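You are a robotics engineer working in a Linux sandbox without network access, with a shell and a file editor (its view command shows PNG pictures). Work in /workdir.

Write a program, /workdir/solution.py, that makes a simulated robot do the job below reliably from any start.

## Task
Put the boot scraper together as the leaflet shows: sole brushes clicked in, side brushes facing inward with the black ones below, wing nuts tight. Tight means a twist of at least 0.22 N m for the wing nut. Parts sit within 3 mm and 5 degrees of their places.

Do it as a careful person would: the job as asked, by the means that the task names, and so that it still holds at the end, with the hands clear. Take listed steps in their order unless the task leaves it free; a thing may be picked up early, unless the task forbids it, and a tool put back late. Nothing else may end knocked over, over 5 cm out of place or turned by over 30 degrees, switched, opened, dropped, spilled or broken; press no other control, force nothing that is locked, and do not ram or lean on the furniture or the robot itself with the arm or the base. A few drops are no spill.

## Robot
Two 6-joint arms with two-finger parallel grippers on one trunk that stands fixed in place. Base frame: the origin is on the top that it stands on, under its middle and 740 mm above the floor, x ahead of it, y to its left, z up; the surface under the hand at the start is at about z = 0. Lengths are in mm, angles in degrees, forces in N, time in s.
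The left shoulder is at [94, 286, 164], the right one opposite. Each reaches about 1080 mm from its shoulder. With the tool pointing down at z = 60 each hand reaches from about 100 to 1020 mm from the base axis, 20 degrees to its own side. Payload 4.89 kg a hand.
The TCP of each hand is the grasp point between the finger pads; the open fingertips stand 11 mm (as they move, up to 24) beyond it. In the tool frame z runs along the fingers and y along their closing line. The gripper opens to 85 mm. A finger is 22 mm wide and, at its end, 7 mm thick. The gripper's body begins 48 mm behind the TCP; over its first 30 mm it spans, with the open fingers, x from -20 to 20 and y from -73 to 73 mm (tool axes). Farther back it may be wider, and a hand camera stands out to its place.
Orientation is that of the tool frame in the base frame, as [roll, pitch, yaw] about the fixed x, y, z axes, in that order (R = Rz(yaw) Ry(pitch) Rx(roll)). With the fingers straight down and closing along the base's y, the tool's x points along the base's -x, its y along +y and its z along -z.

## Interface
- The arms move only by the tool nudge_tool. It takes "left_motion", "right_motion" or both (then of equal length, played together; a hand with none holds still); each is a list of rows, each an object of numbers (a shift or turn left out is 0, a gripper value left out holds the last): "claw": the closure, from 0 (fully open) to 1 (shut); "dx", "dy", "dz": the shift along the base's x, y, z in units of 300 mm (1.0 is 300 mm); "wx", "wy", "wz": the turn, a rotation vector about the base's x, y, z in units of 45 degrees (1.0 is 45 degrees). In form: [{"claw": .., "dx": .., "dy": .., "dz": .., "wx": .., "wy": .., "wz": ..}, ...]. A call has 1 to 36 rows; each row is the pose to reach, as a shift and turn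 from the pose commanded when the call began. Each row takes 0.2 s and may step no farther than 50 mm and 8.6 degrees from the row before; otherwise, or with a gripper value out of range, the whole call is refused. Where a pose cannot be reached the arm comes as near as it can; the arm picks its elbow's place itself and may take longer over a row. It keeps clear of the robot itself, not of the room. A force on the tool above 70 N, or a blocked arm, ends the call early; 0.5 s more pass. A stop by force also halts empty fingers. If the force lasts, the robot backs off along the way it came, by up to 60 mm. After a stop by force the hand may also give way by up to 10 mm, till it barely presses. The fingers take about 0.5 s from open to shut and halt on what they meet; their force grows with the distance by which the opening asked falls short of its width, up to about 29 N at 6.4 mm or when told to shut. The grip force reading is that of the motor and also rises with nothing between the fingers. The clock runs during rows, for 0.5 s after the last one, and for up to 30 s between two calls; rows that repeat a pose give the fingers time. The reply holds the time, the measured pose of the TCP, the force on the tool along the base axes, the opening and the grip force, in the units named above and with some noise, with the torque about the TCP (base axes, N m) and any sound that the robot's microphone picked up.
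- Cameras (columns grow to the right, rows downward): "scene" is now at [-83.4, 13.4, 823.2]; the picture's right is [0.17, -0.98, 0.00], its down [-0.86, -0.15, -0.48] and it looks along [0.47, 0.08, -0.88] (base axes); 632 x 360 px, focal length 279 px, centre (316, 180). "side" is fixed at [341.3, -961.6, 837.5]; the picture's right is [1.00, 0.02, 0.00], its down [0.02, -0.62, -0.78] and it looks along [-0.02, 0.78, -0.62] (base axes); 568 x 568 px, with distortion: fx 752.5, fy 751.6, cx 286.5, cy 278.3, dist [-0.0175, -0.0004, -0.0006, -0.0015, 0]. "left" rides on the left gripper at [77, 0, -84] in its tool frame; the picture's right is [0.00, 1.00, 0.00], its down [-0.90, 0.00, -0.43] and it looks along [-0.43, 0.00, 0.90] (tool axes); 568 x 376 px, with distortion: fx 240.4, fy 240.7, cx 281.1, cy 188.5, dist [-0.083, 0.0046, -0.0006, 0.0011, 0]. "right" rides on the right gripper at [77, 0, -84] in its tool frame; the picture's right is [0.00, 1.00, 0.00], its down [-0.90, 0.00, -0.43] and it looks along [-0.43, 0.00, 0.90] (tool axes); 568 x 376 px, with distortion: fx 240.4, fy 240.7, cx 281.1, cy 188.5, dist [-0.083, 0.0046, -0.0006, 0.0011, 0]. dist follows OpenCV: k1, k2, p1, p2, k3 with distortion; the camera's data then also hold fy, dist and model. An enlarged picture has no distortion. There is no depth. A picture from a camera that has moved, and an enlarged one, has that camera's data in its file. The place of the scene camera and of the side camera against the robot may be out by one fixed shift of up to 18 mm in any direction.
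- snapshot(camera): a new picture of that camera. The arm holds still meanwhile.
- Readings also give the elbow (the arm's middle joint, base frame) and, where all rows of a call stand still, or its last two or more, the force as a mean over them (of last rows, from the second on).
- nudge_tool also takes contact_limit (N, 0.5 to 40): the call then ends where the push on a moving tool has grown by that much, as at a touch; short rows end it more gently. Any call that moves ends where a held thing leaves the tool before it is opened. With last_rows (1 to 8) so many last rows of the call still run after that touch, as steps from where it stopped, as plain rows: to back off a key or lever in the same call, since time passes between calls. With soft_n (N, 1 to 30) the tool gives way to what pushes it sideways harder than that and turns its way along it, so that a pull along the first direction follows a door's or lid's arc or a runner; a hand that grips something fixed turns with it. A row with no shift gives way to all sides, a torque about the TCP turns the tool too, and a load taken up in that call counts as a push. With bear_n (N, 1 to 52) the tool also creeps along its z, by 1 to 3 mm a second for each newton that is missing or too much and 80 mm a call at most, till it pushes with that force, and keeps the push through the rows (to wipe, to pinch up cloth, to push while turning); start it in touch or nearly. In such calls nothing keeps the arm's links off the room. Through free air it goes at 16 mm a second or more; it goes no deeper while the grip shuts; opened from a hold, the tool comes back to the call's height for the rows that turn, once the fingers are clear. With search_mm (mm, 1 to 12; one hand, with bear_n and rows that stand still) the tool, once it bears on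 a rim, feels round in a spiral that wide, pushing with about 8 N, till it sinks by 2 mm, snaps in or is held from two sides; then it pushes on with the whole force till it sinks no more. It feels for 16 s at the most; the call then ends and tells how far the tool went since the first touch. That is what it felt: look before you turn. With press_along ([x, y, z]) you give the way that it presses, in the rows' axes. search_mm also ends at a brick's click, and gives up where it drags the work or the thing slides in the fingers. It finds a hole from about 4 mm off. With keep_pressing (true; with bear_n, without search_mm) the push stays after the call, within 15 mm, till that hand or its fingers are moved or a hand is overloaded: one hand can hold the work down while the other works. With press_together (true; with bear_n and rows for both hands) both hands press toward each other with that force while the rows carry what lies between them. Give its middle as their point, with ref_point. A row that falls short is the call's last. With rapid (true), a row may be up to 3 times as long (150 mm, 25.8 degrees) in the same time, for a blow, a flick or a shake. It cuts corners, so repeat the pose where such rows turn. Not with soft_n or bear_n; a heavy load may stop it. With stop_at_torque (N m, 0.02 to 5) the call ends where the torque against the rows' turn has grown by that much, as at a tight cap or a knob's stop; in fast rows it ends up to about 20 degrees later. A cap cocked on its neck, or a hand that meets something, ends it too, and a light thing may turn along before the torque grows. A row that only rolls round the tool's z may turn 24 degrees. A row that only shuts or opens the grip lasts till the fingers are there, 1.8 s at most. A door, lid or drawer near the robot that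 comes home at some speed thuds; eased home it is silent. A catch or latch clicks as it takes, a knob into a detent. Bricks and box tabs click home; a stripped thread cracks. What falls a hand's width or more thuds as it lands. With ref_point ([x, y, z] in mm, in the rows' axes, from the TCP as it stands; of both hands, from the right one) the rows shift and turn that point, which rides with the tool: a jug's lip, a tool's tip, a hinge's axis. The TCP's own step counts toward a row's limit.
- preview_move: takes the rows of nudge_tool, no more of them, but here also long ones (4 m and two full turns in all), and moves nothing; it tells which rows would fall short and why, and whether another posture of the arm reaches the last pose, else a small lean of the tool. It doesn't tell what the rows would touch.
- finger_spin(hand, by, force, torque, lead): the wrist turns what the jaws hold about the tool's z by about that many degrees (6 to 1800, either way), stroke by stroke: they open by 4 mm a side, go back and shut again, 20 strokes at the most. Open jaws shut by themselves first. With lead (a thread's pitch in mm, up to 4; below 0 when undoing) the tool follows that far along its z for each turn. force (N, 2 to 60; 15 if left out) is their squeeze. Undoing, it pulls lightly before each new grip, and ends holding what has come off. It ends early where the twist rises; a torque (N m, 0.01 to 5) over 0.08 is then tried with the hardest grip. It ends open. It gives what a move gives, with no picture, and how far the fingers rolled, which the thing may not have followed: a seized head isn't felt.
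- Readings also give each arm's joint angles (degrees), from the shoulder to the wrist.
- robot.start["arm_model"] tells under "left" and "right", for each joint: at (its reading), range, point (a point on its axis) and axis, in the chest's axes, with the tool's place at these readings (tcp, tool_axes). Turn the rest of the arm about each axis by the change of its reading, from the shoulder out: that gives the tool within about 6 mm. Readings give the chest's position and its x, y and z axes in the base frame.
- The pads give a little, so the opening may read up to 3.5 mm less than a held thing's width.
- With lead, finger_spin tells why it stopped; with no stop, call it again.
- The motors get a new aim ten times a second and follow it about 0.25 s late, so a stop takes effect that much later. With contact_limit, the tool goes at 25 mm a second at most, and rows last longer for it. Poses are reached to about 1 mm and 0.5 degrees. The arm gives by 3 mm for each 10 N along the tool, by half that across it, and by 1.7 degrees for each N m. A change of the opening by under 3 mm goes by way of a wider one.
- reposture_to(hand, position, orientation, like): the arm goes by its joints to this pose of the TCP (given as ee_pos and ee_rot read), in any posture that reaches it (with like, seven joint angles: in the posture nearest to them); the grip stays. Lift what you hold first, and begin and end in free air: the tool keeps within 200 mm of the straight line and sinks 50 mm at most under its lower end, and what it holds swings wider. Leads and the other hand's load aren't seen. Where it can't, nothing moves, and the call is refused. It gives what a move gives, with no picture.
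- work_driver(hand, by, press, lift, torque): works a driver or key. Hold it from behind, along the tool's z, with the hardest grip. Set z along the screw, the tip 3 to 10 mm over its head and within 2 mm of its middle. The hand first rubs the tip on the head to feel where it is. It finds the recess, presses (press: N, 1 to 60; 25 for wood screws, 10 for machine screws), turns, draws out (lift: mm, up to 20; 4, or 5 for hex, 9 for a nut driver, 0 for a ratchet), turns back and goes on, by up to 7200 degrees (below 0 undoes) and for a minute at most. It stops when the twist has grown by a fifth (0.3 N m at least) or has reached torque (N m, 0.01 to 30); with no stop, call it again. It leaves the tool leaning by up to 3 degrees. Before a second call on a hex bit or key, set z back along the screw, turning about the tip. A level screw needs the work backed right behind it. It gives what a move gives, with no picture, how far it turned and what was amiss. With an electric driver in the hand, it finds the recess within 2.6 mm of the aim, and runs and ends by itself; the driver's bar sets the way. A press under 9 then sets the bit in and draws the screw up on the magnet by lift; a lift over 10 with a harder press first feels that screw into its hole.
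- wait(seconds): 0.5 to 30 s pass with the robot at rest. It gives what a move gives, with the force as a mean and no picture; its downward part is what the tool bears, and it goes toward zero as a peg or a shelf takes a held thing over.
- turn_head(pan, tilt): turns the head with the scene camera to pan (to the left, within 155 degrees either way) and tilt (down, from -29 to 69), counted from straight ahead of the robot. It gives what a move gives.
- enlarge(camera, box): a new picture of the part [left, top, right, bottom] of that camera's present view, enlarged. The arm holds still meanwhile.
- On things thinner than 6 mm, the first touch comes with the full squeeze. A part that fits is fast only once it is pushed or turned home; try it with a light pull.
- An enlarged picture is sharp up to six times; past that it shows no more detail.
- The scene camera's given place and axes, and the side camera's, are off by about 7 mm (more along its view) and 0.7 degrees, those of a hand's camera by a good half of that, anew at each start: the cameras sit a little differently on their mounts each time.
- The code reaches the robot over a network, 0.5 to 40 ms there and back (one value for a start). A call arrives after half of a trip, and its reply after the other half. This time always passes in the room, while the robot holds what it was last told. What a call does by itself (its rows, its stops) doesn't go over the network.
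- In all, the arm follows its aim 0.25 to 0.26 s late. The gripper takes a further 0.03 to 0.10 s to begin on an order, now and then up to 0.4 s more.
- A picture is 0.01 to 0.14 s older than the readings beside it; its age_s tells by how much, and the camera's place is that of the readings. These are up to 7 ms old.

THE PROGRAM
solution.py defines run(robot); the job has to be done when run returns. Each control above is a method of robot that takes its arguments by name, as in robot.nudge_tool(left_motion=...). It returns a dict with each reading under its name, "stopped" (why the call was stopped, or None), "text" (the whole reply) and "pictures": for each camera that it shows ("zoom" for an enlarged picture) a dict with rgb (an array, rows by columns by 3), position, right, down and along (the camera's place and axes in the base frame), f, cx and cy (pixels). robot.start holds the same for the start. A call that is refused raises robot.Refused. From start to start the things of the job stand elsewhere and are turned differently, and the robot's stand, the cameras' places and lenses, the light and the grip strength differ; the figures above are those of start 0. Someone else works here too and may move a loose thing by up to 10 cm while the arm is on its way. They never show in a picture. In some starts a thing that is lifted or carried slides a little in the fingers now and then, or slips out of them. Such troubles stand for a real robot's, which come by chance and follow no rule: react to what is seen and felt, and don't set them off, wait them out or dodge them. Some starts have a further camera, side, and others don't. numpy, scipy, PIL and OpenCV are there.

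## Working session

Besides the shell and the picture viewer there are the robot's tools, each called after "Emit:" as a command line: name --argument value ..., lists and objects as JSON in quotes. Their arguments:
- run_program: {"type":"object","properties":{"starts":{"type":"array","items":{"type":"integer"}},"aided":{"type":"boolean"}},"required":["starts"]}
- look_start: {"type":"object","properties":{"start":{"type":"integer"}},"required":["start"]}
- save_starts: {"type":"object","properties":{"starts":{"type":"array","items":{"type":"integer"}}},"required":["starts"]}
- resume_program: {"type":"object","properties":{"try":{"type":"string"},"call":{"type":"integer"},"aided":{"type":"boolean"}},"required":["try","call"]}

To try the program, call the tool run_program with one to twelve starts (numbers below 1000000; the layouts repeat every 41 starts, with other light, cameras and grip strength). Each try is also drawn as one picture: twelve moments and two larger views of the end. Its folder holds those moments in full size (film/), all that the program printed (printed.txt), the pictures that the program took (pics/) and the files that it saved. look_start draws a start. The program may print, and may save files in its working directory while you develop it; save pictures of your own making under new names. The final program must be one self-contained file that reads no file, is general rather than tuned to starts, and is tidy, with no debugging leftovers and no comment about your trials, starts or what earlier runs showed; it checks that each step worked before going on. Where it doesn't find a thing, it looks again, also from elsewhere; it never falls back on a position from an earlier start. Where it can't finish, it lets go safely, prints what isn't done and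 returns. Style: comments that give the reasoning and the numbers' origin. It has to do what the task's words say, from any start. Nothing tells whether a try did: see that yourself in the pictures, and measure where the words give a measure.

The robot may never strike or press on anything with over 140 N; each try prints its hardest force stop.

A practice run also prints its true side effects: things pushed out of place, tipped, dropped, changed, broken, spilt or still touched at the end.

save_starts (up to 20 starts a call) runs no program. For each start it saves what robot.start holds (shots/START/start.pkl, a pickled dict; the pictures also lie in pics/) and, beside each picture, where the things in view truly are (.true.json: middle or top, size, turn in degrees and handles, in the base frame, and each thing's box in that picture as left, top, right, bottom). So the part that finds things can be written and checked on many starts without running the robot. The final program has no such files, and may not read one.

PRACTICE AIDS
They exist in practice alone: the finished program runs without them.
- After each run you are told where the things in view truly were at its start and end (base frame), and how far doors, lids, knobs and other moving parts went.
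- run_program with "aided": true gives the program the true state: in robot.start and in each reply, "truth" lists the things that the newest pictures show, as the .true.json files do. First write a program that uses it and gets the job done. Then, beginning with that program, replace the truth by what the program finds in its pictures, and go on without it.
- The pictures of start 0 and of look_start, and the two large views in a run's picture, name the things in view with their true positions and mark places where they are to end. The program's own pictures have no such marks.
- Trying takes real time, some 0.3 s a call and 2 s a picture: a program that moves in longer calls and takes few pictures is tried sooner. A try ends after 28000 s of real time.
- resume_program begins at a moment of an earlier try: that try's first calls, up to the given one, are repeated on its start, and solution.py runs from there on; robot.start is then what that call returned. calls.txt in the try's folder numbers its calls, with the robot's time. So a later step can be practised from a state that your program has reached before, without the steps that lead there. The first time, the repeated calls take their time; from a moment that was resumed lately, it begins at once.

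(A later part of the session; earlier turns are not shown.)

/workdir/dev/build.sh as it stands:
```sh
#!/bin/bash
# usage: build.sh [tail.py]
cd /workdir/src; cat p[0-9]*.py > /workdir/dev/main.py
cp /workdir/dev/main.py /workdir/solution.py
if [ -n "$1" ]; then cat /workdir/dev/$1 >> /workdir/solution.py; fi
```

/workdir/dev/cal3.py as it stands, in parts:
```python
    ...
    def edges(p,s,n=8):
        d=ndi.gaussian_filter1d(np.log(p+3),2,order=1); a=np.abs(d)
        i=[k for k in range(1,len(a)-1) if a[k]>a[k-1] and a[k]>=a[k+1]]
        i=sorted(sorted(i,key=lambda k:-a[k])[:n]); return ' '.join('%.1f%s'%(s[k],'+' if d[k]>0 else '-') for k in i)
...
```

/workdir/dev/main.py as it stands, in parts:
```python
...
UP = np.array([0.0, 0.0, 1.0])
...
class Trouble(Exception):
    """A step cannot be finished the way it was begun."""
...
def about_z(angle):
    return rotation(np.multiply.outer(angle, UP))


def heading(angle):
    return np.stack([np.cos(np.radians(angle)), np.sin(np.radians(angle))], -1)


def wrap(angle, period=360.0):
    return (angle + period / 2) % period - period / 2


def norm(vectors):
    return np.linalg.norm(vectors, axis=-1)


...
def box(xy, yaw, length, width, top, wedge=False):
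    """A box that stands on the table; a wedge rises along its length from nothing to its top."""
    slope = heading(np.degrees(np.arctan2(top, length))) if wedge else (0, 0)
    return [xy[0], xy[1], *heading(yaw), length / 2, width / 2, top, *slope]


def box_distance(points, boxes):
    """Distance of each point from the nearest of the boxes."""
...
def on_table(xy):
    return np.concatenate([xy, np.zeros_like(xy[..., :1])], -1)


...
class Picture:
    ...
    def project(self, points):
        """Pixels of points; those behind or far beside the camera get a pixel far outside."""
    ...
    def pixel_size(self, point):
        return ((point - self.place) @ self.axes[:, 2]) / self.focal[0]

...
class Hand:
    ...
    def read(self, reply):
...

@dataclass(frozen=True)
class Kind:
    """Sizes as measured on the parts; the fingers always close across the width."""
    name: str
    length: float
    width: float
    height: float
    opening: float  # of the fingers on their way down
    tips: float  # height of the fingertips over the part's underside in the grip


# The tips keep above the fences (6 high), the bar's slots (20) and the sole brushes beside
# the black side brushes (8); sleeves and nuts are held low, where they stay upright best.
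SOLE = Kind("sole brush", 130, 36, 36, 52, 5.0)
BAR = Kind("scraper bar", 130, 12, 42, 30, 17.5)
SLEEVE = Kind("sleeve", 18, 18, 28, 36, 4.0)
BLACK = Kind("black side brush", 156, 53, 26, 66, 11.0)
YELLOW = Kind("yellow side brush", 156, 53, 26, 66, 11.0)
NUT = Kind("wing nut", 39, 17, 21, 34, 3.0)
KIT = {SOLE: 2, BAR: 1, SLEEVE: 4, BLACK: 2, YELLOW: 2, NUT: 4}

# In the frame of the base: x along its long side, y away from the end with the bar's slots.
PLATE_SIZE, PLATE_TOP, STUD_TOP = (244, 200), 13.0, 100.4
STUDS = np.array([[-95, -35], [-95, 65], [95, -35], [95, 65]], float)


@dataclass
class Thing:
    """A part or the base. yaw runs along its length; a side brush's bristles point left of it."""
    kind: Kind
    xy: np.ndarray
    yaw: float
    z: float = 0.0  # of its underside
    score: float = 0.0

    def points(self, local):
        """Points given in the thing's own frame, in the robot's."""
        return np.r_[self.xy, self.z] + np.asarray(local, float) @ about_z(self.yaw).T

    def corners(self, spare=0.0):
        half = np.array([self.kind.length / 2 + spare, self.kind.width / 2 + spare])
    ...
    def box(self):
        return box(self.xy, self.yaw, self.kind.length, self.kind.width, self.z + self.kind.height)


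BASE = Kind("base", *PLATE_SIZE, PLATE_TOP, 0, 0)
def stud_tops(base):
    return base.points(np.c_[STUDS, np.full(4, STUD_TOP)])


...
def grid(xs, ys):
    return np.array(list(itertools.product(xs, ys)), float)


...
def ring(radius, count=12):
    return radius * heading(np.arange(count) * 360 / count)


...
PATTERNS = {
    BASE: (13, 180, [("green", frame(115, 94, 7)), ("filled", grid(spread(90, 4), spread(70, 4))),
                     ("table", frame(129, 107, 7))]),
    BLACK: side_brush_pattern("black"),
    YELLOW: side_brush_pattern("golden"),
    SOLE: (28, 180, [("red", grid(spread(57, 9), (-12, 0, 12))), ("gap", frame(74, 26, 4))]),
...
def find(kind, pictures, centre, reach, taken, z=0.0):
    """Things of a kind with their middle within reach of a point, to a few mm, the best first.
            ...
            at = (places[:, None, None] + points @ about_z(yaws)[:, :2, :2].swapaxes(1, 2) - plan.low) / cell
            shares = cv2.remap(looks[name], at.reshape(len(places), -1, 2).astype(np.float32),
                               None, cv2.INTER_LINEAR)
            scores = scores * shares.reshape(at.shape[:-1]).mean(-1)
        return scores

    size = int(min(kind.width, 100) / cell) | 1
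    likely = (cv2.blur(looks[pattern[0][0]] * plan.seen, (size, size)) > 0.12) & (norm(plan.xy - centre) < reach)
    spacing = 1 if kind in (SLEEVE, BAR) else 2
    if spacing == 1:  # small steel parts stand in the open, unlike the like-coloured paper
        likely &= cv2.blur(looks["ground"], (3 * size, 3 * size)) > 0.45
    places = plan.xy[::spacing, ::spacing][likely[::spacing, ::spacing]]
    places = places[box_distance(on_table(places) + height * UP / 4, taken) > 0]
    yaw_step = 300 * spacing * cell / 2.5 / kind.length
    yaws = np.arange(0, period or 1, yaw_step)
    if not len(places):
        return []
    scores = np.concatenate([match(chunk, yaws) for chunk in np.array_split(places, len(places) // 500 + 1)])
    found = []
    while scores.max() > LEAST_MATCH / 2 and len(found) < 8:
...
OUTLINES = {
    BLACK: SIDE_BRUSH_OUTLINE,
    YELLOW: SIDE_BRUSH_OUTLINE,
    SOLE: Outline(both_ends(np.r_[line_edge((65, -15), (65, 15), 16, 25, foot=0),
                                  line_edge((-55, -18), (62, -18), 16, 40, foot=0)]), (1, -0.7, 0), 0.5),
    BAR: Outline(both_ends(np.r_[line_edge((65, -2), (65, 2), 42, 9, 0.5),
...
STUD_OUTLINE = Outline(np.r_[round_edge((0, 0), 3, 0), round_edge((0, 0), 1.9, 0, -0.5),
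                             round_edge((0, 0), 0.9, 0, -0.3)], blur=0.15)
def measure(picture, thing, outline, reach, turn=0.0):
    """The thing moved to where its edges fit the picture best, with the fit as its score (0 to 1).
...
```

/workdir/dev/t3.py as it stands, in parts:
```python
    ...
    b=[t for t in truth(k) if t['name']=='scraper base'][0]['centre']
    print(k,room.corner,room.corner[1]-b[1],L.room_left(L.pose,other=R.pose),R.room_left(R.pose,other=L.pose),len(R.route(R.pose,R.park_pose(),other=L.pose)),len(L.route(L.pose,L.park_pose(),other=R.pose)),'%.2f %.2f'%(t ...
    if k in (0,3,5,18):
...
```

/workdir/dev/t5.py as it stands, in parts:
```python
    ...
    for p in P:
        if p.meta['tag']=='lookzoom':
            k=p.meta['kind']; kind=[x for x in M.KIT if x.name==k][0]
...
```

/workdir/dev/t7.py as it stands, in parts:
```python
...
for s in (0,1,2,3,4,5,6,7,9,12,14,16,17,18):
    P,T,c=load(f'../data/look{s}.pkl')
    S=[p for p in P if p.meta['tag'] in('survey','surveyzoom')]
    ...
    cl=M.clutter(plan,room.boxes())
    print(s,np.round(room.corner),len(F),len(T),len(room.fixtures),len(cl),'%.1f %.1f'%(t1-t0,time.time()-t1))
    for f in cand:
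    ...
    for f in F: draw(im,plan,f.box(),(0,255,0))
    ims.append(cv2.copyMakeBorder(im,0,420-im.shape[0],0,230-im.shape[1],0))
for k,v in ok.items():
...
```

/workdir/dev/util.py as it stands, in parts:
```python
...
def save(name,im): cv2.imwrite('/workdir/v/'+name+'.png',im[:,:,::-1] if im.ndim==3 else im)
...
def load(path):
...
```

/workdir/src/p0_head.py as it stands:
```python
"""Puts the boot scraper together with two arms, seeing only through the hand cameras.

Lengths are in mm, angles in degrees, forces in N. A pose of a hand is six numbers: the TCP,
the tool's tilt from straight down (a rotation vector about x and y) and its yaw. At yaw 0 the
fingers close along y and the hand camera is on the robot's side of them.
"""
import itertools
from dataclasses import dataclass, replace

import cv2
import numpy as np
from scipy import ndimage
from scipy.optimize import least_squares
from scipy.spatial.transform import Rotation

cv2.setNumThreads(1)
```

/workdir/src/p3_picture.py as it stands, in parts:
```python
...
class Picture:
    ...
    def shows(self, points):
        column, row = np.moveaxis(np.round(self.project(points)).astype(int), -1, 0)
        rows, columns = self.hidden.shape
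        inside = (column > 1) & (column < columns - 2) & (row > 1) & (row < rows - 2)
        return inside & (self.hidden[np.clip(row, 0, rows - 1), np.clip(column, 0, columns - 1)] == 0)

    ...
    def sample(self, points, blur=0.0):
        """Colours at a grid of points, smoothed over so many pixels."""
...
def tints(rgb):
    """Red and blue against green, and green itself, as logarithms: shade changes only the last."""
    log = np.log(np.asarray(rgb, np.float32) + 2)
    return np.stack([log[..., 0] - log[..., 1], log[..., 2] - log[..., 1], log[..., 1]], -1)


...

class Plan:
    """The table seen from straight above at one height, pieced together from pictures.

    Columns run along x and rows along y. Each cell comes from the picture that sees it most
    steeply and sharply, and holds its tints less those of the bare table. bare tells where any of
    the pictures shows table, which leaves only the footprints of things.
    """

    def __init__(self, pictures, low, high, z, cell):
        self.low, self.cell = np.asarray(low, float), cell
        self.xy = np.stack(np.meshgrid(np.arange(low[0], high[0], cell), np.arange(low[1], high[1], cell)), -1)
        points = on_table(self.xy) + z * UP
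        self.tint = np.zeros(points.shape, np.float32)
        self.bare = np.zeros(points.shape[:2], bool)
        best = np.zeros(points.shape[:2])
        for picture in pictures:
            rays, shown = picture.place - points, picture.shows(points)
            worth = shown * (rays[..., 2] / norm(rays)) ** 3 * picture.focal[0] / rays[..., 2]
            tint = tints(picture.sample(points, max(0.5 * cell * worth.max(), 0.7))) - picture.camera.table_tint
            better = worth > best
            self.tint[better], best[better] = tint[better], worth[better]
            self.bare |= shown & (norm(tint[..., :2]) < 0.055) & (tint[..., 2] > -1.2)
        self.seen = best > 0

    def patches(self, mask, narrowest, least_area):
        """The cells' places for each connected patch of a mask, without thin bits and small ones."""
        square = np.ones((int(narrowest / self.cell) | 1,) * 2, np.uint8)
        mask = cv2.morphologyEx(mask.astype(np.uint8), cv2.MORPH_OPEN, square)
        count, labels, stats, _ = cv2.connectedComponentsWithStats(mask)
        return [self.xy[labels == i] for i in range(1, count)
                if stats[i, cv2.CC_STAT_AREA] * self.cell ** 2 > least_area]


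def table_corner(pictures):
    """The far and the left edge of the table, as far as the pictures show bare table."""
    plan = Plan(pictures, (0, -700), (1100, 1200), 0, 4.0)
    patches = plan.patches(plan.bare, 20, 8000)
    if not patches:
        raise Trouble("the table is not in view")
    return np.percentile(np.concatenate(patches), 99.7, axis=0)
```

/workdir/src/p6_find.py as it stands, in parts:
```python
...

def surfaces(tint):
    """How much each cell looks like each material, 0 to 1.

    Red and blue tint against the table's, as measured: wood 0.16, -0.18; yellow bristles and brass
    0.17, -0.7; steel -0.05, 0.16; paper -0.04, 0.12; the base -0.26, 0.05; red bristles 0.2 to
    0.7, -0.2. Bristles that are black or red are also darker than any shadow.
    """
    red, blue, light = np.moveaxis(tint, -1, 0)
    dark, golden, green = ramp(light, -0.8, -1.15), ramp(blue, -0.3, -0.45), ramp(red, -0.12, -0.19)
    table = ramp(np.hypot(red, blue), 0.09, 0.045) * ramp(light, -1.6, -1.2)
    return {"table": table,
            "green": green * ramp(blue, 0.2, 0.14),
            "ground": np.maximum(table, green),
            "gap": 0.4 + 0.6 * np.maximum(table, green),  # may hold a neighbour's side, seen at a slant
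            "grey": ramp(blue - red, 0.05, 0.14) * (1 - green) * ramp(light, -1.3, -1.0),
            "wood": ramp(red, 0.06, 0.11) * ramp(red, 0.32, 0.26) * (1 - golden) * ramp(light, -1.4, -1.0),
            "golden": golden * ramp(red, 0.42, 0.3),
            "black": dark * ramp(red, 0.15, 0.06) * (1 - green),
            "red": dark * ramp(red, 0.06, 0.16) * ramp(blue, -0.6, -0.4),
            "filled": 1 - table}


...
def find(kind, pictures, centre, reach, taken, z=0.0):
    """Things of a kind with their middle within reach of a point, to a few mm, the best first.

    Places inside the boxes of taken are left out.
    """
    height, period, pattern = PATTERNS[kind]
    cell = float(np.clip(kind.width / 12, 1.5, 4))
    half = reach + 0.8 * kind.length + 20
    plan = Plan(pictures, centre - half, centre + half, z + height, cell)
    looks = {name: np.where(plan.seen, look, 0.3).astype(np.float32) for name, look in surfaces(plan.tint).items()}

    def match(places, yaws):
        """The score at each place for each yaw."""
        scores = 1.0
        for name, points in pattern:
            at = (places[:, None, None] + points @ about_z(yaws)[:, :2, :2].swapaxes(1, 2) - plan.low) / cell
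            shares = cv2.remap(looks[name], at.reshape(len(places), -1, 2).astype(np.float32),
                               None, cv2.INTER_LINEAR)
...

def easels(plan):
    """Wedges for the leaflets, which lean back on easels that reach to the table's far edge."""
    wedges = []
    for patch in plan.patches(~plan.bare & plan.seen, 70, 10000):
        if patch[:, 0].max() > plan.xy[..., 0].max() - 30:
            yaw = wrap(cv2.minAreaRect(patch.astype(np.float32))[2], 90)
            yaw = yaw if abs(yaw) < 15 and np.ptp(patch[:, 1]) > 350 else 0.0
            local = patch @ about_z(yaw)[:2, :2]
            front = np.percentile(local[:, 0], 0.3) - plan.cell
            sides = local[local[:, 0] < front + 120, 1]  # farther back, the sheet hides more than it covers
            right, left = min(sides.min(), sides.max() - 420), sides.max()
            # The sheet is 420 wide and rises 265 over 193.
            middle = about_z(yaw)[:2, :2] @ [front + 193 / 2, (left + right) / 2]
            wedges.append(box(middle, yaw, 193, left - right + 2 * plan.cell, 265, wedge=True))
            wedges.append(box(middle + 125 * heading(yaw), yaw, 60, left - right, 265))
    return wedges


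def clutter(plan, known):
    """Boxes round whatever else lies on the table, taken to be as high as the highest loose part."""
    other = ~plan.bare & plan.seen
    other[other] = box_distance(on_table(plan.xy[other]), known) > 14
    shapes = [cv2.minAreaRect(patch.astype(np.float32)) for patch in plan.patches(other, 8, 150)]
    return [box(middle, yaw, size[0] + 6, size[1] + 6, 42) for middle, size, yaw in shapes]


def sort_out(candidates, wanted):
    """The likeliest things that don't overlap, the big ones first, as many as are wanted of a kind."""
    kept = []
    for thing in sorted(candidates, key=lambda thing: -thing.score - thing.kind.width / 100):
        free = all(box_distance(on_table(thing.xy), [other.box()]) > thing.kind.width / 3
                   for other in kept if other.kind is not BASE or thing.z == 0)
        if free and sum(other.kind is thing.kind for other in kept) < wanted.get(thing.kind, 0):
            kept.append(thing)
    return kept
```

View /workdir/v/a.png

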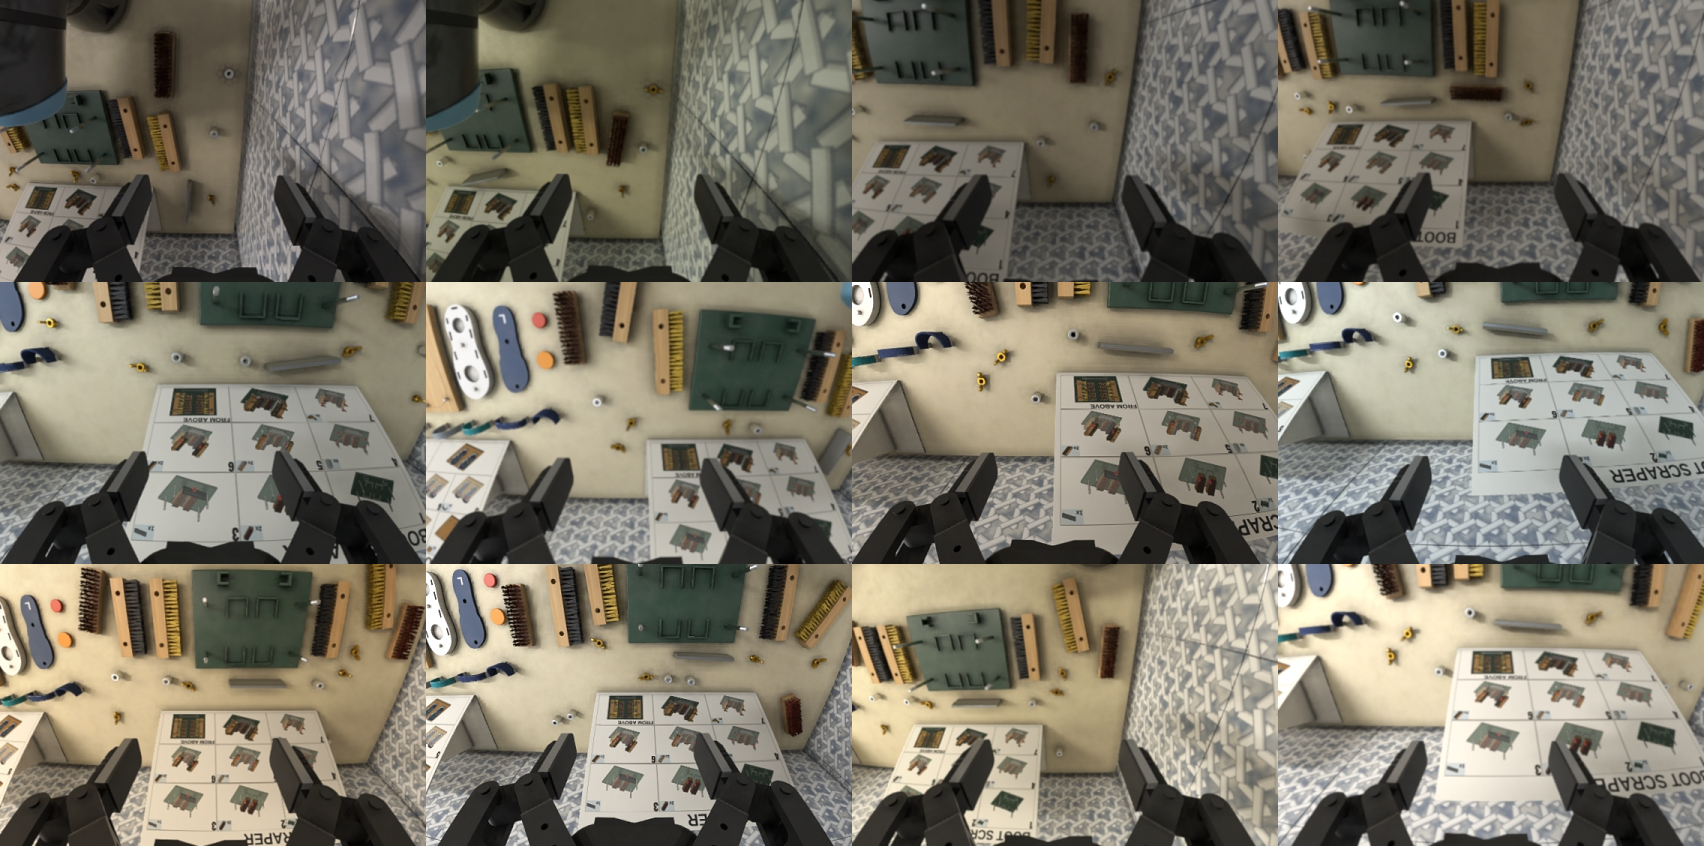

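```bash
cd /workdir/src; python3 - <<'E'
import re
s=open('p3_picture.py').read()
a=s.index('class Plan:'); b=s.index('def table_corner')
s=s[:a]+'''class Plan:
    """The table seen from straight above at one height, pieced together from pictures.

    Columns run along x and rows along y. Each cell comes from the picture that sees it most
    steeply and sharply, and holds its tints less those of the bare table.
    """

    def __init__(self, pictures, low, high, z, cell):
        self.low, self.cell = np.asarray(low, float), cell
        self.xy = np.stack(np.meshgrid(np.arange(low[0], high[0], cell), np.arange(low[1], high[1], cell)), -1)
        points = on_table(self.xy) + z * UP
        self.tint = np.zeros(points.shape, np.float32)
        best, glare = np.zeros(points.shape[:2]), np.zeros(points.shape[:2], bool)
        for picture in pictures:
            rays = picture.place - points
            worth = picture.shows(points) * (rays[..., 2] / norm(rays)) ** 3 * picture.focal[0] / rays[..., 2]
            rgb = picture.sample(points, max(0.5 * cell * worth.max(), 0.7))
            better = worth > best
            self.tint[better] = tints(rgb[better]) - picture.camera.table_tint
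            best[better], glare[better] = worth[better], rgb[better][:, 0] > 250
        self.seen = best > 0
        self.glare = self.opened(glare & (self.tint[..., 1] > -0.05), 24)  # overexposed table turns white

    def opened(self, mask, narrowest):
        square = np.ones((int(narrowest / self.cell) | 1,) * 2, np.uint8)
        return cv2.morphologyEx(mask.astype(np.uint8), cv2.MORPH_OPEN, square) > 0

    def patches(self, mask, narrowest, least_area):
        """The cells' places for each connected patch of a mask, without thin bits and small ones."""
        labels, count = ndimage.label(self.opened(mask & self.seen, narrowest))
        patches = [self.xy[labels == i + 1] for i in range(count)]
        return [patch for patch in patches if len(patch) * self.cell ** 2 > least_area]


'''+s[b:]
a=s.index('def table_corner')
s=s[:a]+'''def table_corner(pictures):
    """The far and the left edge of the table, as far as the pictures show bare table."""
    patches = []
    for picture in pictures:
        plan = Plan([picture], (0, -700), (1100, 1200), 0, 4.0)
        patches += plan.patches((norm(plan.tint[..., :2]) < 0.055) & (plan.tint[..., 2] > -1.2), 20, 5000)
    if not patches:
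        raise Trouble("the table is not in view")
    return np.max([np.percentile(patch, 99.7, axis=0) for patch in patches], 0)

'''
open('p3_picture.py','w').write(s)
s=open('p6_find.py').read()
s=s.replace('def surfaces(tint):','def surfaces(plan):').replace('np.moveaxis(tint, -1, 0)','np.moveaxis(plan.tint * ~plan.glare[..., None], -1, 0)').replace('surfaces(plan.tint)','surfaces(plan)')
a=s.index('def easels'); b=s.index('def sort_out')
s=s[:a]+'''def easels(plan):
    """Wedges for the leaflets, which lean back on easels that reach to the table's far edge."""
    far = plan.xy[..., 0].max()
    paper = (plan.tint[..., 1] - plan.tint[..., 0] > 0.085) & (plan.xy[..., 0] > far - 260)
    paper[:, -1] = paper[0] = True  # closes the printed figures that the plan's border cuts
    wedges = []
    for patch in plan.patches(ndimage.binary_fill_holes(paper), 60, 10000):
        rows = np.unique(patch[:, 1])
        fronts = np.array([patch[patch[:, 1] == y, 0].min() for y in rows])
        at_front = fronts < np.percentile(fronts, 20) + 25  # farther back, the sheet hides more than it covers
        rows, fronts = rows[at_front], fronts[at_front]
        slope = theilslopes(fronts, rows)[0] if np.ptp(rows) > 300 else 0.0
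        yaw = -np.degrees(np.arctan(slope))
        # The sheet is 420 wide and rises 265 over 193; the plan may end before its right side does.
        right, left = min(rows.min(), rows.max() - 420), rows.max()
        front = np.array([np.median(fronts - slope * rows) + slope * (left + right) / 2, (left + right) / 2])
        wedges.append(box(front + (193 / 2 - plan.cell) * heading(yaw), yaw, 193, left - right + 6, 265, wedge=True))
        wedges.append(box(front + 220 * heading(yaw), yaw, 60, left - right + 6, 265))
    return wedges


def clutter(plan, known):
    """Boxes round the other strongly coloured things, taken to be as high as the highest part."""
    other = (norm(plan.tint[..., :2]) > 0.2) | (plan.tint[..., 2] < -1.5)
    patches = [patch for patch in plan.patches(other, 5, 100)
               if np.median(box_distance(on_table(patch), known)) > 12 and patch[:, 0].min() < plan.xy[..., 0].max() - 180]
    shapes = [cv2.minAreaRect(patch.astype(np.float32)) for patch in patches]
    return [box(middle, yaw, size[0] + 4, size[1] + 4, 42) for middle, size, yaw in shapes]


'''+s[b:]
open('p6_find.py','w').write(s)
s=open('p0_head.py').read()
s=s.replace('from scipy.spatial.transform import Rotation\n','from scipy.spatial.transform import Rotation\nfrom scipy.stats import theilslopes\n')
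open('p0_head.py','w').write(s)
E
cd ../dev; ./build.sh; sed -i '/im\[~plan.bare,0\]/d' t7.py; sed -i 's/    ims.append(cv2.copyMakeBorder/    room.loose=[]; ims.append(cv2.copyMakeBorder/; s/len(cl),/len(cl),np.round(M.table_corner(P[:2])-room.corner),np.round(np.array(room.fixtures)[::2,[0,1,3,5]].ravel()*[1,1,57,2,1,1,57,2]-[far,left,0,0]*2),/' t7.py; time python3 t7.py
```

```text
0 [704. 596.] 16 16 4 10 [-8. -8.] [ -122. -1250.    -0.   426.  -124.  -473.    -0.   426.] 1.9 13.9
1 [740. 744.] 16 16 4 13 [0. 0.] [ -110. -1247.    -0.   426.  -110.  -461.    -0.   426.] 1.8 26.5
2 [752. 544.] 16 16 4 11 [ 0. -4.] [ -116. -1250.    -0.   426.  -124.  -464.    -0.   426.] 2.1 21.8
3 [752. 844.] 16 16 4 10 [-8. -4.] [ -122. -1244.    -0.   426.  -128.  -473.    -0.   426.] 2.4 21.0
4 [756. 740.] 16 16 4 12 [-20.   0.] [ -122. -1250.    -0.   426.  -137.  -461.    -2.   426.] 2.3 21.2
5 [744. 740.] 16 16 4 9 [-8. -4.] [ -110. -1250.    -0.   426.  -114.  -462.    -0.   429.] 2.1 18.2
6 [740. 532.] 16 16 4 9 [-8.  0.] [ -112. -1235.    -0.   426.  -112.  -455.    -0.   426.] 2.0 18.6
7 [736. 536.] 16 16 4 10 [-4. -4.] [ -108. -1241.    -0.   426.  -108.  -458.    -0.   426.] 1.3 19.6
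9 [696. 588.] 16 16 4 11 [12. -4.] [ -116. -1250.    -0.   426.  -122.  -461.    -0.   426.] 2.0 20.0
12 [740. 732.] 16 16 4 10 [ 0. -4.] [ -110. -1223.    -0.   426.  -116.  -455.    -0.   426.] 2.1 18.5
14 [732. 544.] 16 16 4 11 [ 0. -8.] [ -104. -1244.    -0.   426.  -126.  -483.    -1.   426.] 1.9 22.8
16 [740. 632.] 16 16 4 10 [-8.  0.] [ -112. -1235.    -0.   426.  -142.  -452.    -0.   426.] 2.3 19.8
17 [744. 536.] 16 16 4 10 [ 0. -4.] [ -114. -1241.    -0.   426.  -126.  -452.    -0.   426.] 2.5 21.9
18 [748. 856.] 16 16 4 12 [12. -8.] [ -112. -1265.    -0.   426.  -118.  -479.    -0.   426.] 2.2 13.9
 yellow side brush 28 [0.58 0.7  0.84 0.9  0.94] [ 1.08  1.55  3.64  6.52 11.94] [0.   0.08 0.25 0.65 0.81] t 0.74
      bad 7 [(0.45, 17, [383.0, -109.0], ''), (0.41, 12, [309.0, 498.0], ''), (0.39, 14, [245.0, 355.0], ''), (0.37, 5, [367.0, 115.0], ''), (0.33, 7, [300.0, 302.0], ''), (0.32, 4, [291.0, 80.0], ''), (0.31, 1, [286.0, 544.0], '')]
       scraper bar 14 [0.9  0.95 1.   1.   1.  ] [0.69 2.3  4.19 8.71 9.38] [0.12 0.2  0.4  1.23 1.45] t 11.80
      bad 385 [(0.71, 2, [357.0, -24.0], ''), (0.66, 1, [463.0, 338.0], ''), (0.64, 17, [496.0, -585.0], ''), (0.64, 12, [496.0, -382.0], ''), (0.64, 3, [494.0, -307.0], ''), (0.64, 0, [171.0, 58.0], ''), (0.63, 18, [317.0, -140.0], '')]
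          wing nut 56 [0.72 0.96 1.   1.   1.  ] [ 0.95  2.27  3.47  7.7  12.34] [0.03 0.1  0.59 2.75 5.18] t 1.95
      bad 140 [(0.62, 9, [216.0, 472.0], ''), (0.62, 6, [176.0, 336.0], ''), (0.62, 4, [398.0, 560.0], ''), (0.59, 17, [355.0, 375.0], ''), (0.59, 14, [328.0, 333.0], ''), (0.59, 14, [202.0, 342.0], ''), (0.59, 6, [297.0, 342.0], '')]
            sleeve 56 [0.94 0.98 1.   1.   1.  ] [ 0.57  1.84  3.95  6.66 13.13] [0. 0. 0. 0. 0.] t 1.77
      bad 673 [(0.87, 4, [416.0, 391.0], ''), (0.79, 18, [389.0, 499.0], ''), (0.76, 4, [500.0, -408.0], ''), (0.76, 0, [233.0, 3.0], ''), (0.75, 17, [496.0, -605.0], ''), (0.75, 17, [494.0, -654.0], ''), (0.75, 16, [493.0, -504.0], '')]
              base 14 [0.78 0.79 0.87 0.96 0.97] [ 0.4   0.93  3.66  7.2  10.13] [0.02 0.09 0.47 0.92 1.18] t 1.31
      bad 4 [(0.44, 17, [263.0, 75.0], ''), (0.43, 4, [287.0, 274.0], ''), (0.4, 2, [262.0, 79.0], ''), (0.32, 12, [270.0, 256.0], '')]
  black side brush 28 [0.58 0.69 0.81 0.85 0.9 ] [0.52 2.55 4.51 7.47 8.85] [0.   0.12 0.44 0.83 1.14] t 0.96
      bad 8 [(0.46, 18, [343.0, 119.0], ''), (0.37, 3, [335.0, 104.0], ''), (0.35, 2, [385.0, -169.0], ''), (0.34, 18, [298.0, 115.0], ''), (0.33, 6, [316.0, 262.0], ''), (0.31, 14, [291.0, -190.0], ''), (0.31, 1, [355.0, 461.0], '')]
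        sole brush 28 [0.8  0.87 0.94 0.99 1.  ] [ 1.65  2.45  5.23  9.73 11.67] [0.   0.09 0.92 2.57 3.22] t 0.88
      bad 22 [(0.59, 7, [307.0, 385.0], ''), (0.49, 18, [304.0, 20.0], ''), (0.41, 12, [392.0, 570.0], ''), (0.39, 18, [211.0, 650.0], ''), (0.39, 12, [335.0, -88.0], ''), (0.38, 12, [377.0, 572.0], ''), (0.38, 12, [350.0, -77.0], '')]
[]
real	5m14.412s
user	4m23.979s
sys	0m13.639s
```

View /workdir/v/a.png

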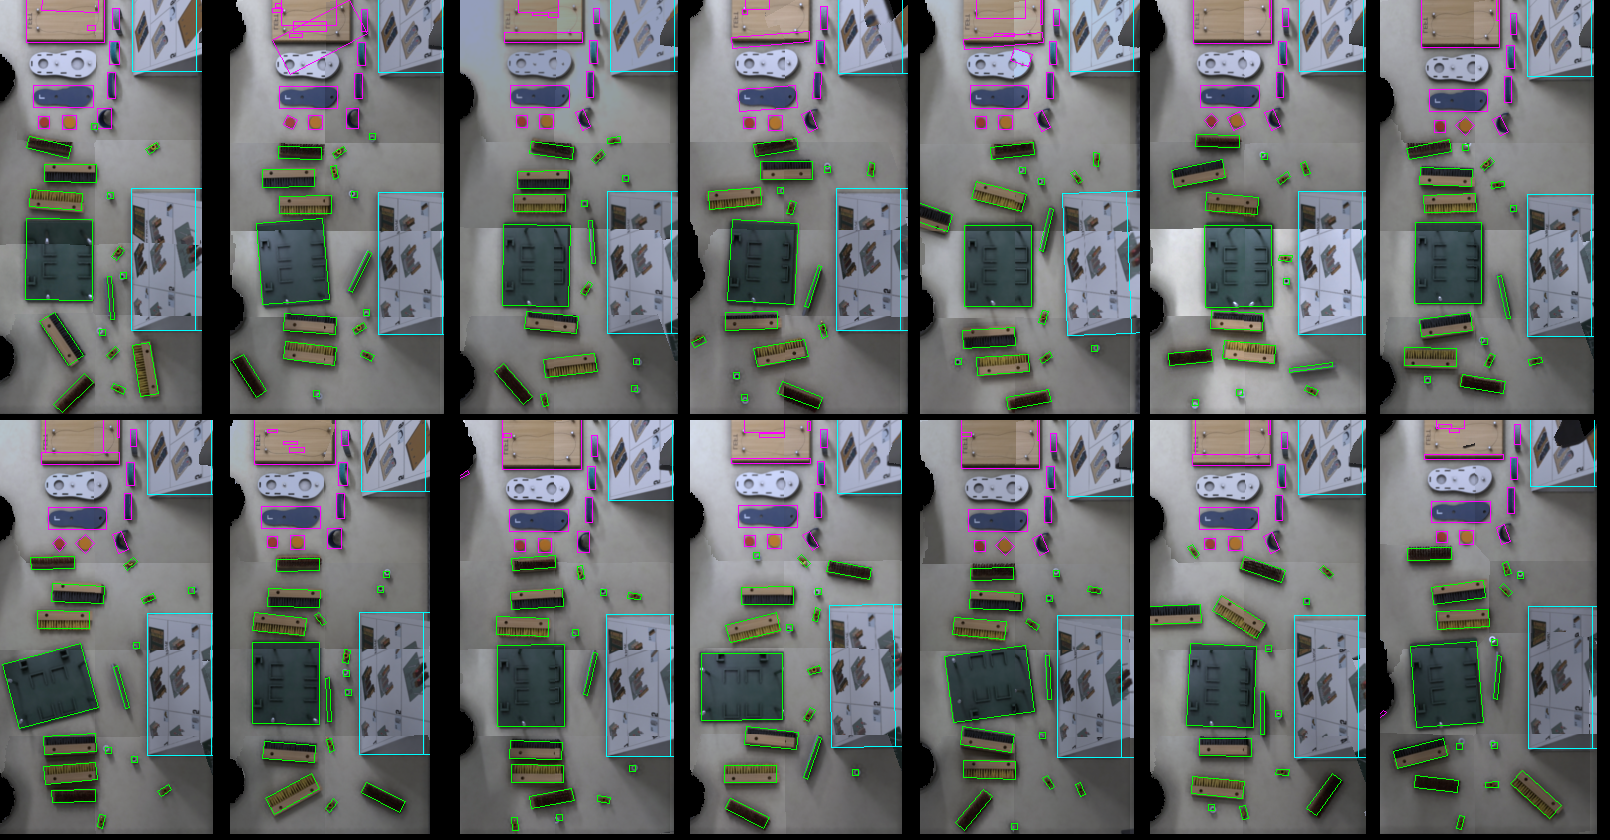

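```bash
cd /workdir/src; python3 - <<'E'
s=open('p3_picture.py').read()
a=s.index('def table_corner')
s=s[:a]+'''def table_corner(pictures):
    """The far and the left edge of the table, as far as the pictures show bare table."""
    plan = Plan(pictures, (0, -700), (1100, 1200), 0, 4.0)
    patches = plan.patches((norm(plan.tint[..., :2]) < 0.055) & (plan.tint[..., 2] > -1.2), 20, 5000)
    if not patches:
        raise Trouble("the table is not in view")
    return np.percentile(np.concatenate(patches), 99.7, axis=0)

'''
open('p3_picture.py','w').write(s)
s=open('p6_find.py').read()
s=s.replace('''    spacing = 1 if kind in (SLEEVE, BAR) else 2
    if spacing == 1:  # small steel parts stand in the open, unlike the like-coloured paper
        likely &= cv2.blur(looks["ground"], (3 * size, 3 * size)) > 0.45
''','''    if kind in (SLEEVE, BAR):  # steel parts stand in the open, unlike the like-coloured paper
        likely &= cv2.blur(looks["ground"], (3 * size, 3 * size)) > 0.45
    if kind is BAR:
        likely &= looks["grey"] > 0.6
    spacing = 1 if kind is SLEEVE else 2
''')
open('p6_find.py','w').write(s)
s=open('p7_fit.py').read()
s+='''

@dataclass
class Sighting:
    """Where the top of a stud shows in a picture."""
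    picture: Picture
    index: int
    pixel: np.ndarray

    def miss(self, base):
        top = stud_tops(base)[self.index]
        return (self.picture.project(top) - self.pixel) * self.picture.pixel_size(top)


def sight_stud(picture, base, index, reach):
    top = stud_tops(base)[index]
    stud = measure(picture, Thing(BASE, top[:2], 0, top[2]), STUD_OUTLINE, reach)
    whole = picture.shows(stud.points(on_table(ring(4.5)))).all()
    # Tops fit with 0.4 and more, other things with 0.32 at most.
    return [Sighting(picture, index, picture.project(stud.points([0, 0, 0])))] if whole and stud.score > 0.35 else []


def fit_base(base, sightings, cameras=()):
    """The base where the sightings put it. Cameras that are named have their mounts fitted too."""
    def moved(change):
        for i, camera in enumerate(cameras):
            camera.mount = change[4 + 6 * i:10 + 6 * i]
        return replace(base, xy=base.xy + change[:2], yaw=base.yaw + change[2], z=base.z + change[3])

    # What to expect: a mount is out by 4 mm and half a degree, a sighting by 0.15 mm.
    leeway = np.r_[50, 50, 10, 1 if cameras else 0.01, np.tile([4, 4, 4, 0.5, 0.5, 0.5], len(cameras))]

    def misses(change):
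        trial = moved(change)
        return np.concatenate([sighting.miss(trial) for sighting in sightings] + [0.15 * change / leeway])

    change = np.zeros(len(leeway))
    for loss, scale in (("soft_l1", 1.0), ("cauchy", 0.3)):
        change = least_squares(misses, change, loss=loss, f_scale=scale, x_scale=leeway).x
    return moved(change)
'''
open('p7_fit.py','w').write(s)
E
cd ../dev; ./build.sh; cat > t8.py <<'E'
from util import *
import main as M, time,sys
np.set_printoptions(precision=2,suppress=True,linewidth=170)
cal={}
for s in (0,1,2,3,4,5,6,7,9,12,14,16,17,18):
    P,T,c=load(f'../data/look{s}.pkl')
    base=[t for t in T if t.kind is M.BASE][0]; obs=[]; t0=time.time(); n=0; fl=0; sc=[]
    for p in P:
        if p.meta['tag']=='base':
            F=M.find(M.BASE,[p],base.xy,40,[M.box((0,0),0,1,1,1)]); b=F[0] if F else base; sc.append(b.score)
            b.yaw=base.yaw+M.wrap(b.yaw-base.yaw,180)
        if p.meta['tag']=='stud':
            obs+=M.sight_stud(p,b,p.meta['k'],12); n+=1
            fl+=len(M.sight_stud(p,M.replace(b,yaw=b.yaw+180),3-p.meta['k'],12))
    t1=time.time()
    r=M.fit_base(b,obs,[c['left'],c['right']])
    e=np.array([np.linalg.norm(o.miss(r)) for o in obs]); cal[s]=np.r_[c['left'].mount,c['right'].mount]
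    print(s,len(obs),n,fl,'%.1fs %.1f'%(t1-t0,time.time()-t1),np.array(sc),r.xy-base.xy,'%.2f %.2f'%(r.yaw-base.yaw,r.z),'res',np.percentile(e,[50,90,100]),np.round(M.table_corner([p for p in P if p.meta['tag'].startswith('survey')])-[0,base.xy[1]]),np.round(M.table_corner(P[:2])-[0,base.xy[1]]))
pickle.dump(cal,open('cal.pkl','wb'))
E
python3 t8.py
cat > t10.py <<'E'
from util import *
import main as M, time,sys
np.set_printoptions(precision=2,suppress=True,linewidth=170)
cal=pickle.load(open('cal.pkl','rb')); R={}; ims=[]; rng=np.random.default_rng(0)
for s in cal:
    P,T,c=load(f'../data/look{s}.pkl'); c['left'].mount=cal[s][:6]; c['right'].mount=cal[s][6:]
    for a,p in zip(P,P[1:]):
        if p.meta['tag']!='lookzoom': continue
        t=min(T,key=lambda t:np.linalg.norm(t.xy-p.meta['xy'])); k=t.kind
        if len(sys.argv)>1 and sys.argv[1] not in k.name: continue
        t0=time.time(); F=M.find(k,[a,p],t.xy,25,[M.box((0,0),0,1,1,1)])
        if not F: print('nofind',s,k.name); continue
        f=F[0]; m=M.measure(p,f,M.OUTLINES[k],4,0 if k is M.SLEEVE else 8 if k is M.NUT else 3)
        per=M.PATTERNS[k][1] or 1e-6; hy=p.meta['pose'][5]
        e=lambda m:np.r_[(m.xy-t.xy)@M.about_z(hy)[:2,:2],M.wrap(m.yaw-t.yaw,per)]
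        R.setdefault(k.name,[]).append(np.r_[f.score,e(f),m.score,e(m),time.time()-t0])
        if np.abs(e(m)[:2]).max()>1.1:
            im=p.rgb.copy()
            for u in p.project(m.points(M.OUTLINES[k].edges[:,:3])): cv2.circle(im,tuple(np.round(u).astype(int)),1,(255,0,0),-1)
            cv2.putText(im,'%d %s'%(s,e(m)),(5,20),0,.7,(255,255,0),2); ims.append(im)
for k,v in R.items():
    v=np.array(v); print(k,len(v)); print('  mean',v.mean(0)); print('  std ',v.std(0)); print('  min ',v.min(0)); print('  max ',v.max(0))
if ims: save('a',grid(ims[:16],4,(426,283)))
E
python3 t10.py
```

```text
0 22 25 0 4.9s 0.7 [0.51 0.85 0.9  0.69 0.59 0.94 0.93 0.75] [-0.64  0.37] -0.03 -0.29 res [0.1  0.24 0.32] [688. 460.] [688. 460.]
1 24 25 1 5.1s 0.8 [0.41 0.77 0.7  0.75 0.47 0.79 0.78 0.63] [-1.41 -0.33] 0.56 0.08 res [0.13 0.27 0.28] [736. 460.] [736. 456.]
2 23 26 1 5.3s 0.8 [0.46 0.74 0.85 0.64 0.55 0.89 0.9  0.68] [-0.79 -0.68] -0.53 -0.20 res [0.13 0.26 0.33] [736. 453.] [740. 453.]
3 19 23 0 6.2s 1.6 [0.66 0.91 0.95 0.57 0.82 0.87 0.69] [-0.2   0.16] 0.23 -0.01 res [0.14 0.27 0.43] [736. 458.] [736. 458.]
4 26 27 1 7.3s 2.4 [0.48 0.69 0.77 0.65 0.44 0.82 0.83 0.65] [-0.73 -0.19] 0.12 0.21 res [0.21 0.4  0.64] [740. 456.] [740. 452.]
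5 25 26 1 11.8s 2.3 [0.42 0.52 0.7  0.5  0.53 0.83 0.8  0.72] [-1.4   0.39] 0.10 0.43 res [0.2  0.48 0.57] [736. 452.] [736. 448.]
6 25 26 0 15.3s 3.2 [0.54 0.92 0.84 0.66 0.44 0.66 0.68 0.5 ] [-1.09  0.74] 0.26 -0.06 res [0.2  0.37 0.83] [736. 468.] [736. 464.]
7 27 29 0 12.5s 1.6 [0.73 0.96 0.88 0.82 0.62 0.85 0.77 0.54] [ 0.01 -1.16] -0.20 0.41 res [0.19 0.27 0.35] [736. 451.] [736. 451.]
9 22 26 1 12.0s 2.1 [0.33 0.61 0.51 0.52 0.51 0.89 0.82 0.69] [-1.5  0. ] -0.19 -0.05 res [0.14 0.32 0.38] [688. 459.] [700. 459.]
12 25 26 0 11.2s 1.9 [0.39 0.46 0.51 0.45 0.47 0.86 0.83 0.72] [-0.61  1.26] -0.03 0.35 res [0.15 0.3  0.68] [736. 458.] [736. 458.]
14 30 30 0 11.5s 4.0 [0.47 0.64 0.48 0.52 0.71 0.95 0.88 0.85] [-0.81 -0.65] 0.34 0.19 res [0.21 0.48 0.78] [736. 447.] [736. 447.]
16 28 28 0 10.5s 2.2 [0.65 0.91 0.76 0.66 0.52 0.56 0.64 0.49] [-0.12  0.21] 0.25 -0.02 res [0.12 0.24 0.36] [736. 462.] [740. 458.]
17 22 26 0 9.5s 1.6 [0.39 0.72 0.7  0.53 0.56 0.86 0.9  0.64] [-0.27  0.26] 0.27 0.21 res [0.12 0.22 0.35] [736. 453.] [744. 453.]
18 22 23 0 8.7s 1.4 [0.45 0.55 0.74 0.52 0.91 0.84 0.63] [-0.06  0.75] -0.04 -0.26 res [0.13 0.21 0.39] [736. 448.] [736. 444.]
sleeve 54
  mean [ 0.98  0.05 -0.26 -0.    0.76  0.18 -0.23 -0.    0.14]
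  std  [0.09 1.24 2.33 0.   0.09 1.61 2.3  0.   0.05]
  min  [  0.33  -1.13 -16.88  -0.     0.14  -1.3  -16.62  -0.     0.09]
  max  [ 1.    8.21  0.96  0.    0.85 11.34  1.17  0.    0.31]
sole brush 25
  mean [ 0.93 -0.88  1.07 -0.36  0.49  0.38  0.12 -0.    0.16]
  std  [0.05 1.23 1.61 0.99 0.03 0.5  0.63 0.36 0.05]
  min  [ 0.83 -4.86 -2.47 -2.48  0.43 -0.55 -1.66 -0.61  0.1 ]
  max  [1.   1.03 3.06 1.3  0.54 1.46 1.07 0.82 0.33]
wing nut 53
  mean [ 0.97 -0.47  0.41  0.1   0.55 -0.01  0.3  -0.12  0.17]
  std  [0.02 0.59 0.53 0.78 0.02 0.52 0.45 0.48 0.06]
  min  [ 0.92 -1.53 -0.55 -1.5   0.5  -1.27 -0.76 -1.79  0.1 ]
  max  [1.   0.72 1.78 2.73 0.65 1.46 1.65 0.83 0.37]
black side brush 28
  mean [ 0.79 -0.66  0.37 -0.09  0.89 -0.04 -0.14 -0.07  0.22]
  std  [0.06 0.74 0.98 0.41 0.01 0.43 0.47 0.32 0.06]
  min  [ 0.64 -2.7  -2.04 -0.89  0.86 -1.03 -1.45 -0.59  0.14]
  max  [0.92 0.75 2.23 0.79 0.91 0.72 0.6  0.64 0.39]
yellow side brush 28
  mean [ 0.78 -0.14  0.24 -0.08  0.86  0.41 -0.21 -0.02  0.23]
  std  [0.09 3.14 0.8  0.44 0.1  3.49 0.54 0.3  0.07]
  min  [ 0.51 -2.79 -1.98 -1.28  0.34 -1.34 -1.33 -0.54  0.14]
  max  [ 0.92 15.59  0.94  0.67  0.9  18.37  0.62  0.47  0.36]
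scraper bar 14
  mean [ 0.97 -0.75 -0.26  0.24  0.51 -0.42 -0.13 -0.07  0.22]
  std  [0.06 0.84 0.67 0.83 0.03 0.53 0.35 0.35 0.08]
  min  [ 0.78 -2.69 -1.4  -0.61  0.45 -1.12 -0.73 -0.59  0.12]
  max  [1.   0.42 0.93 2.82 0.55 0.71 0.59 0.36 0.4 ]
```

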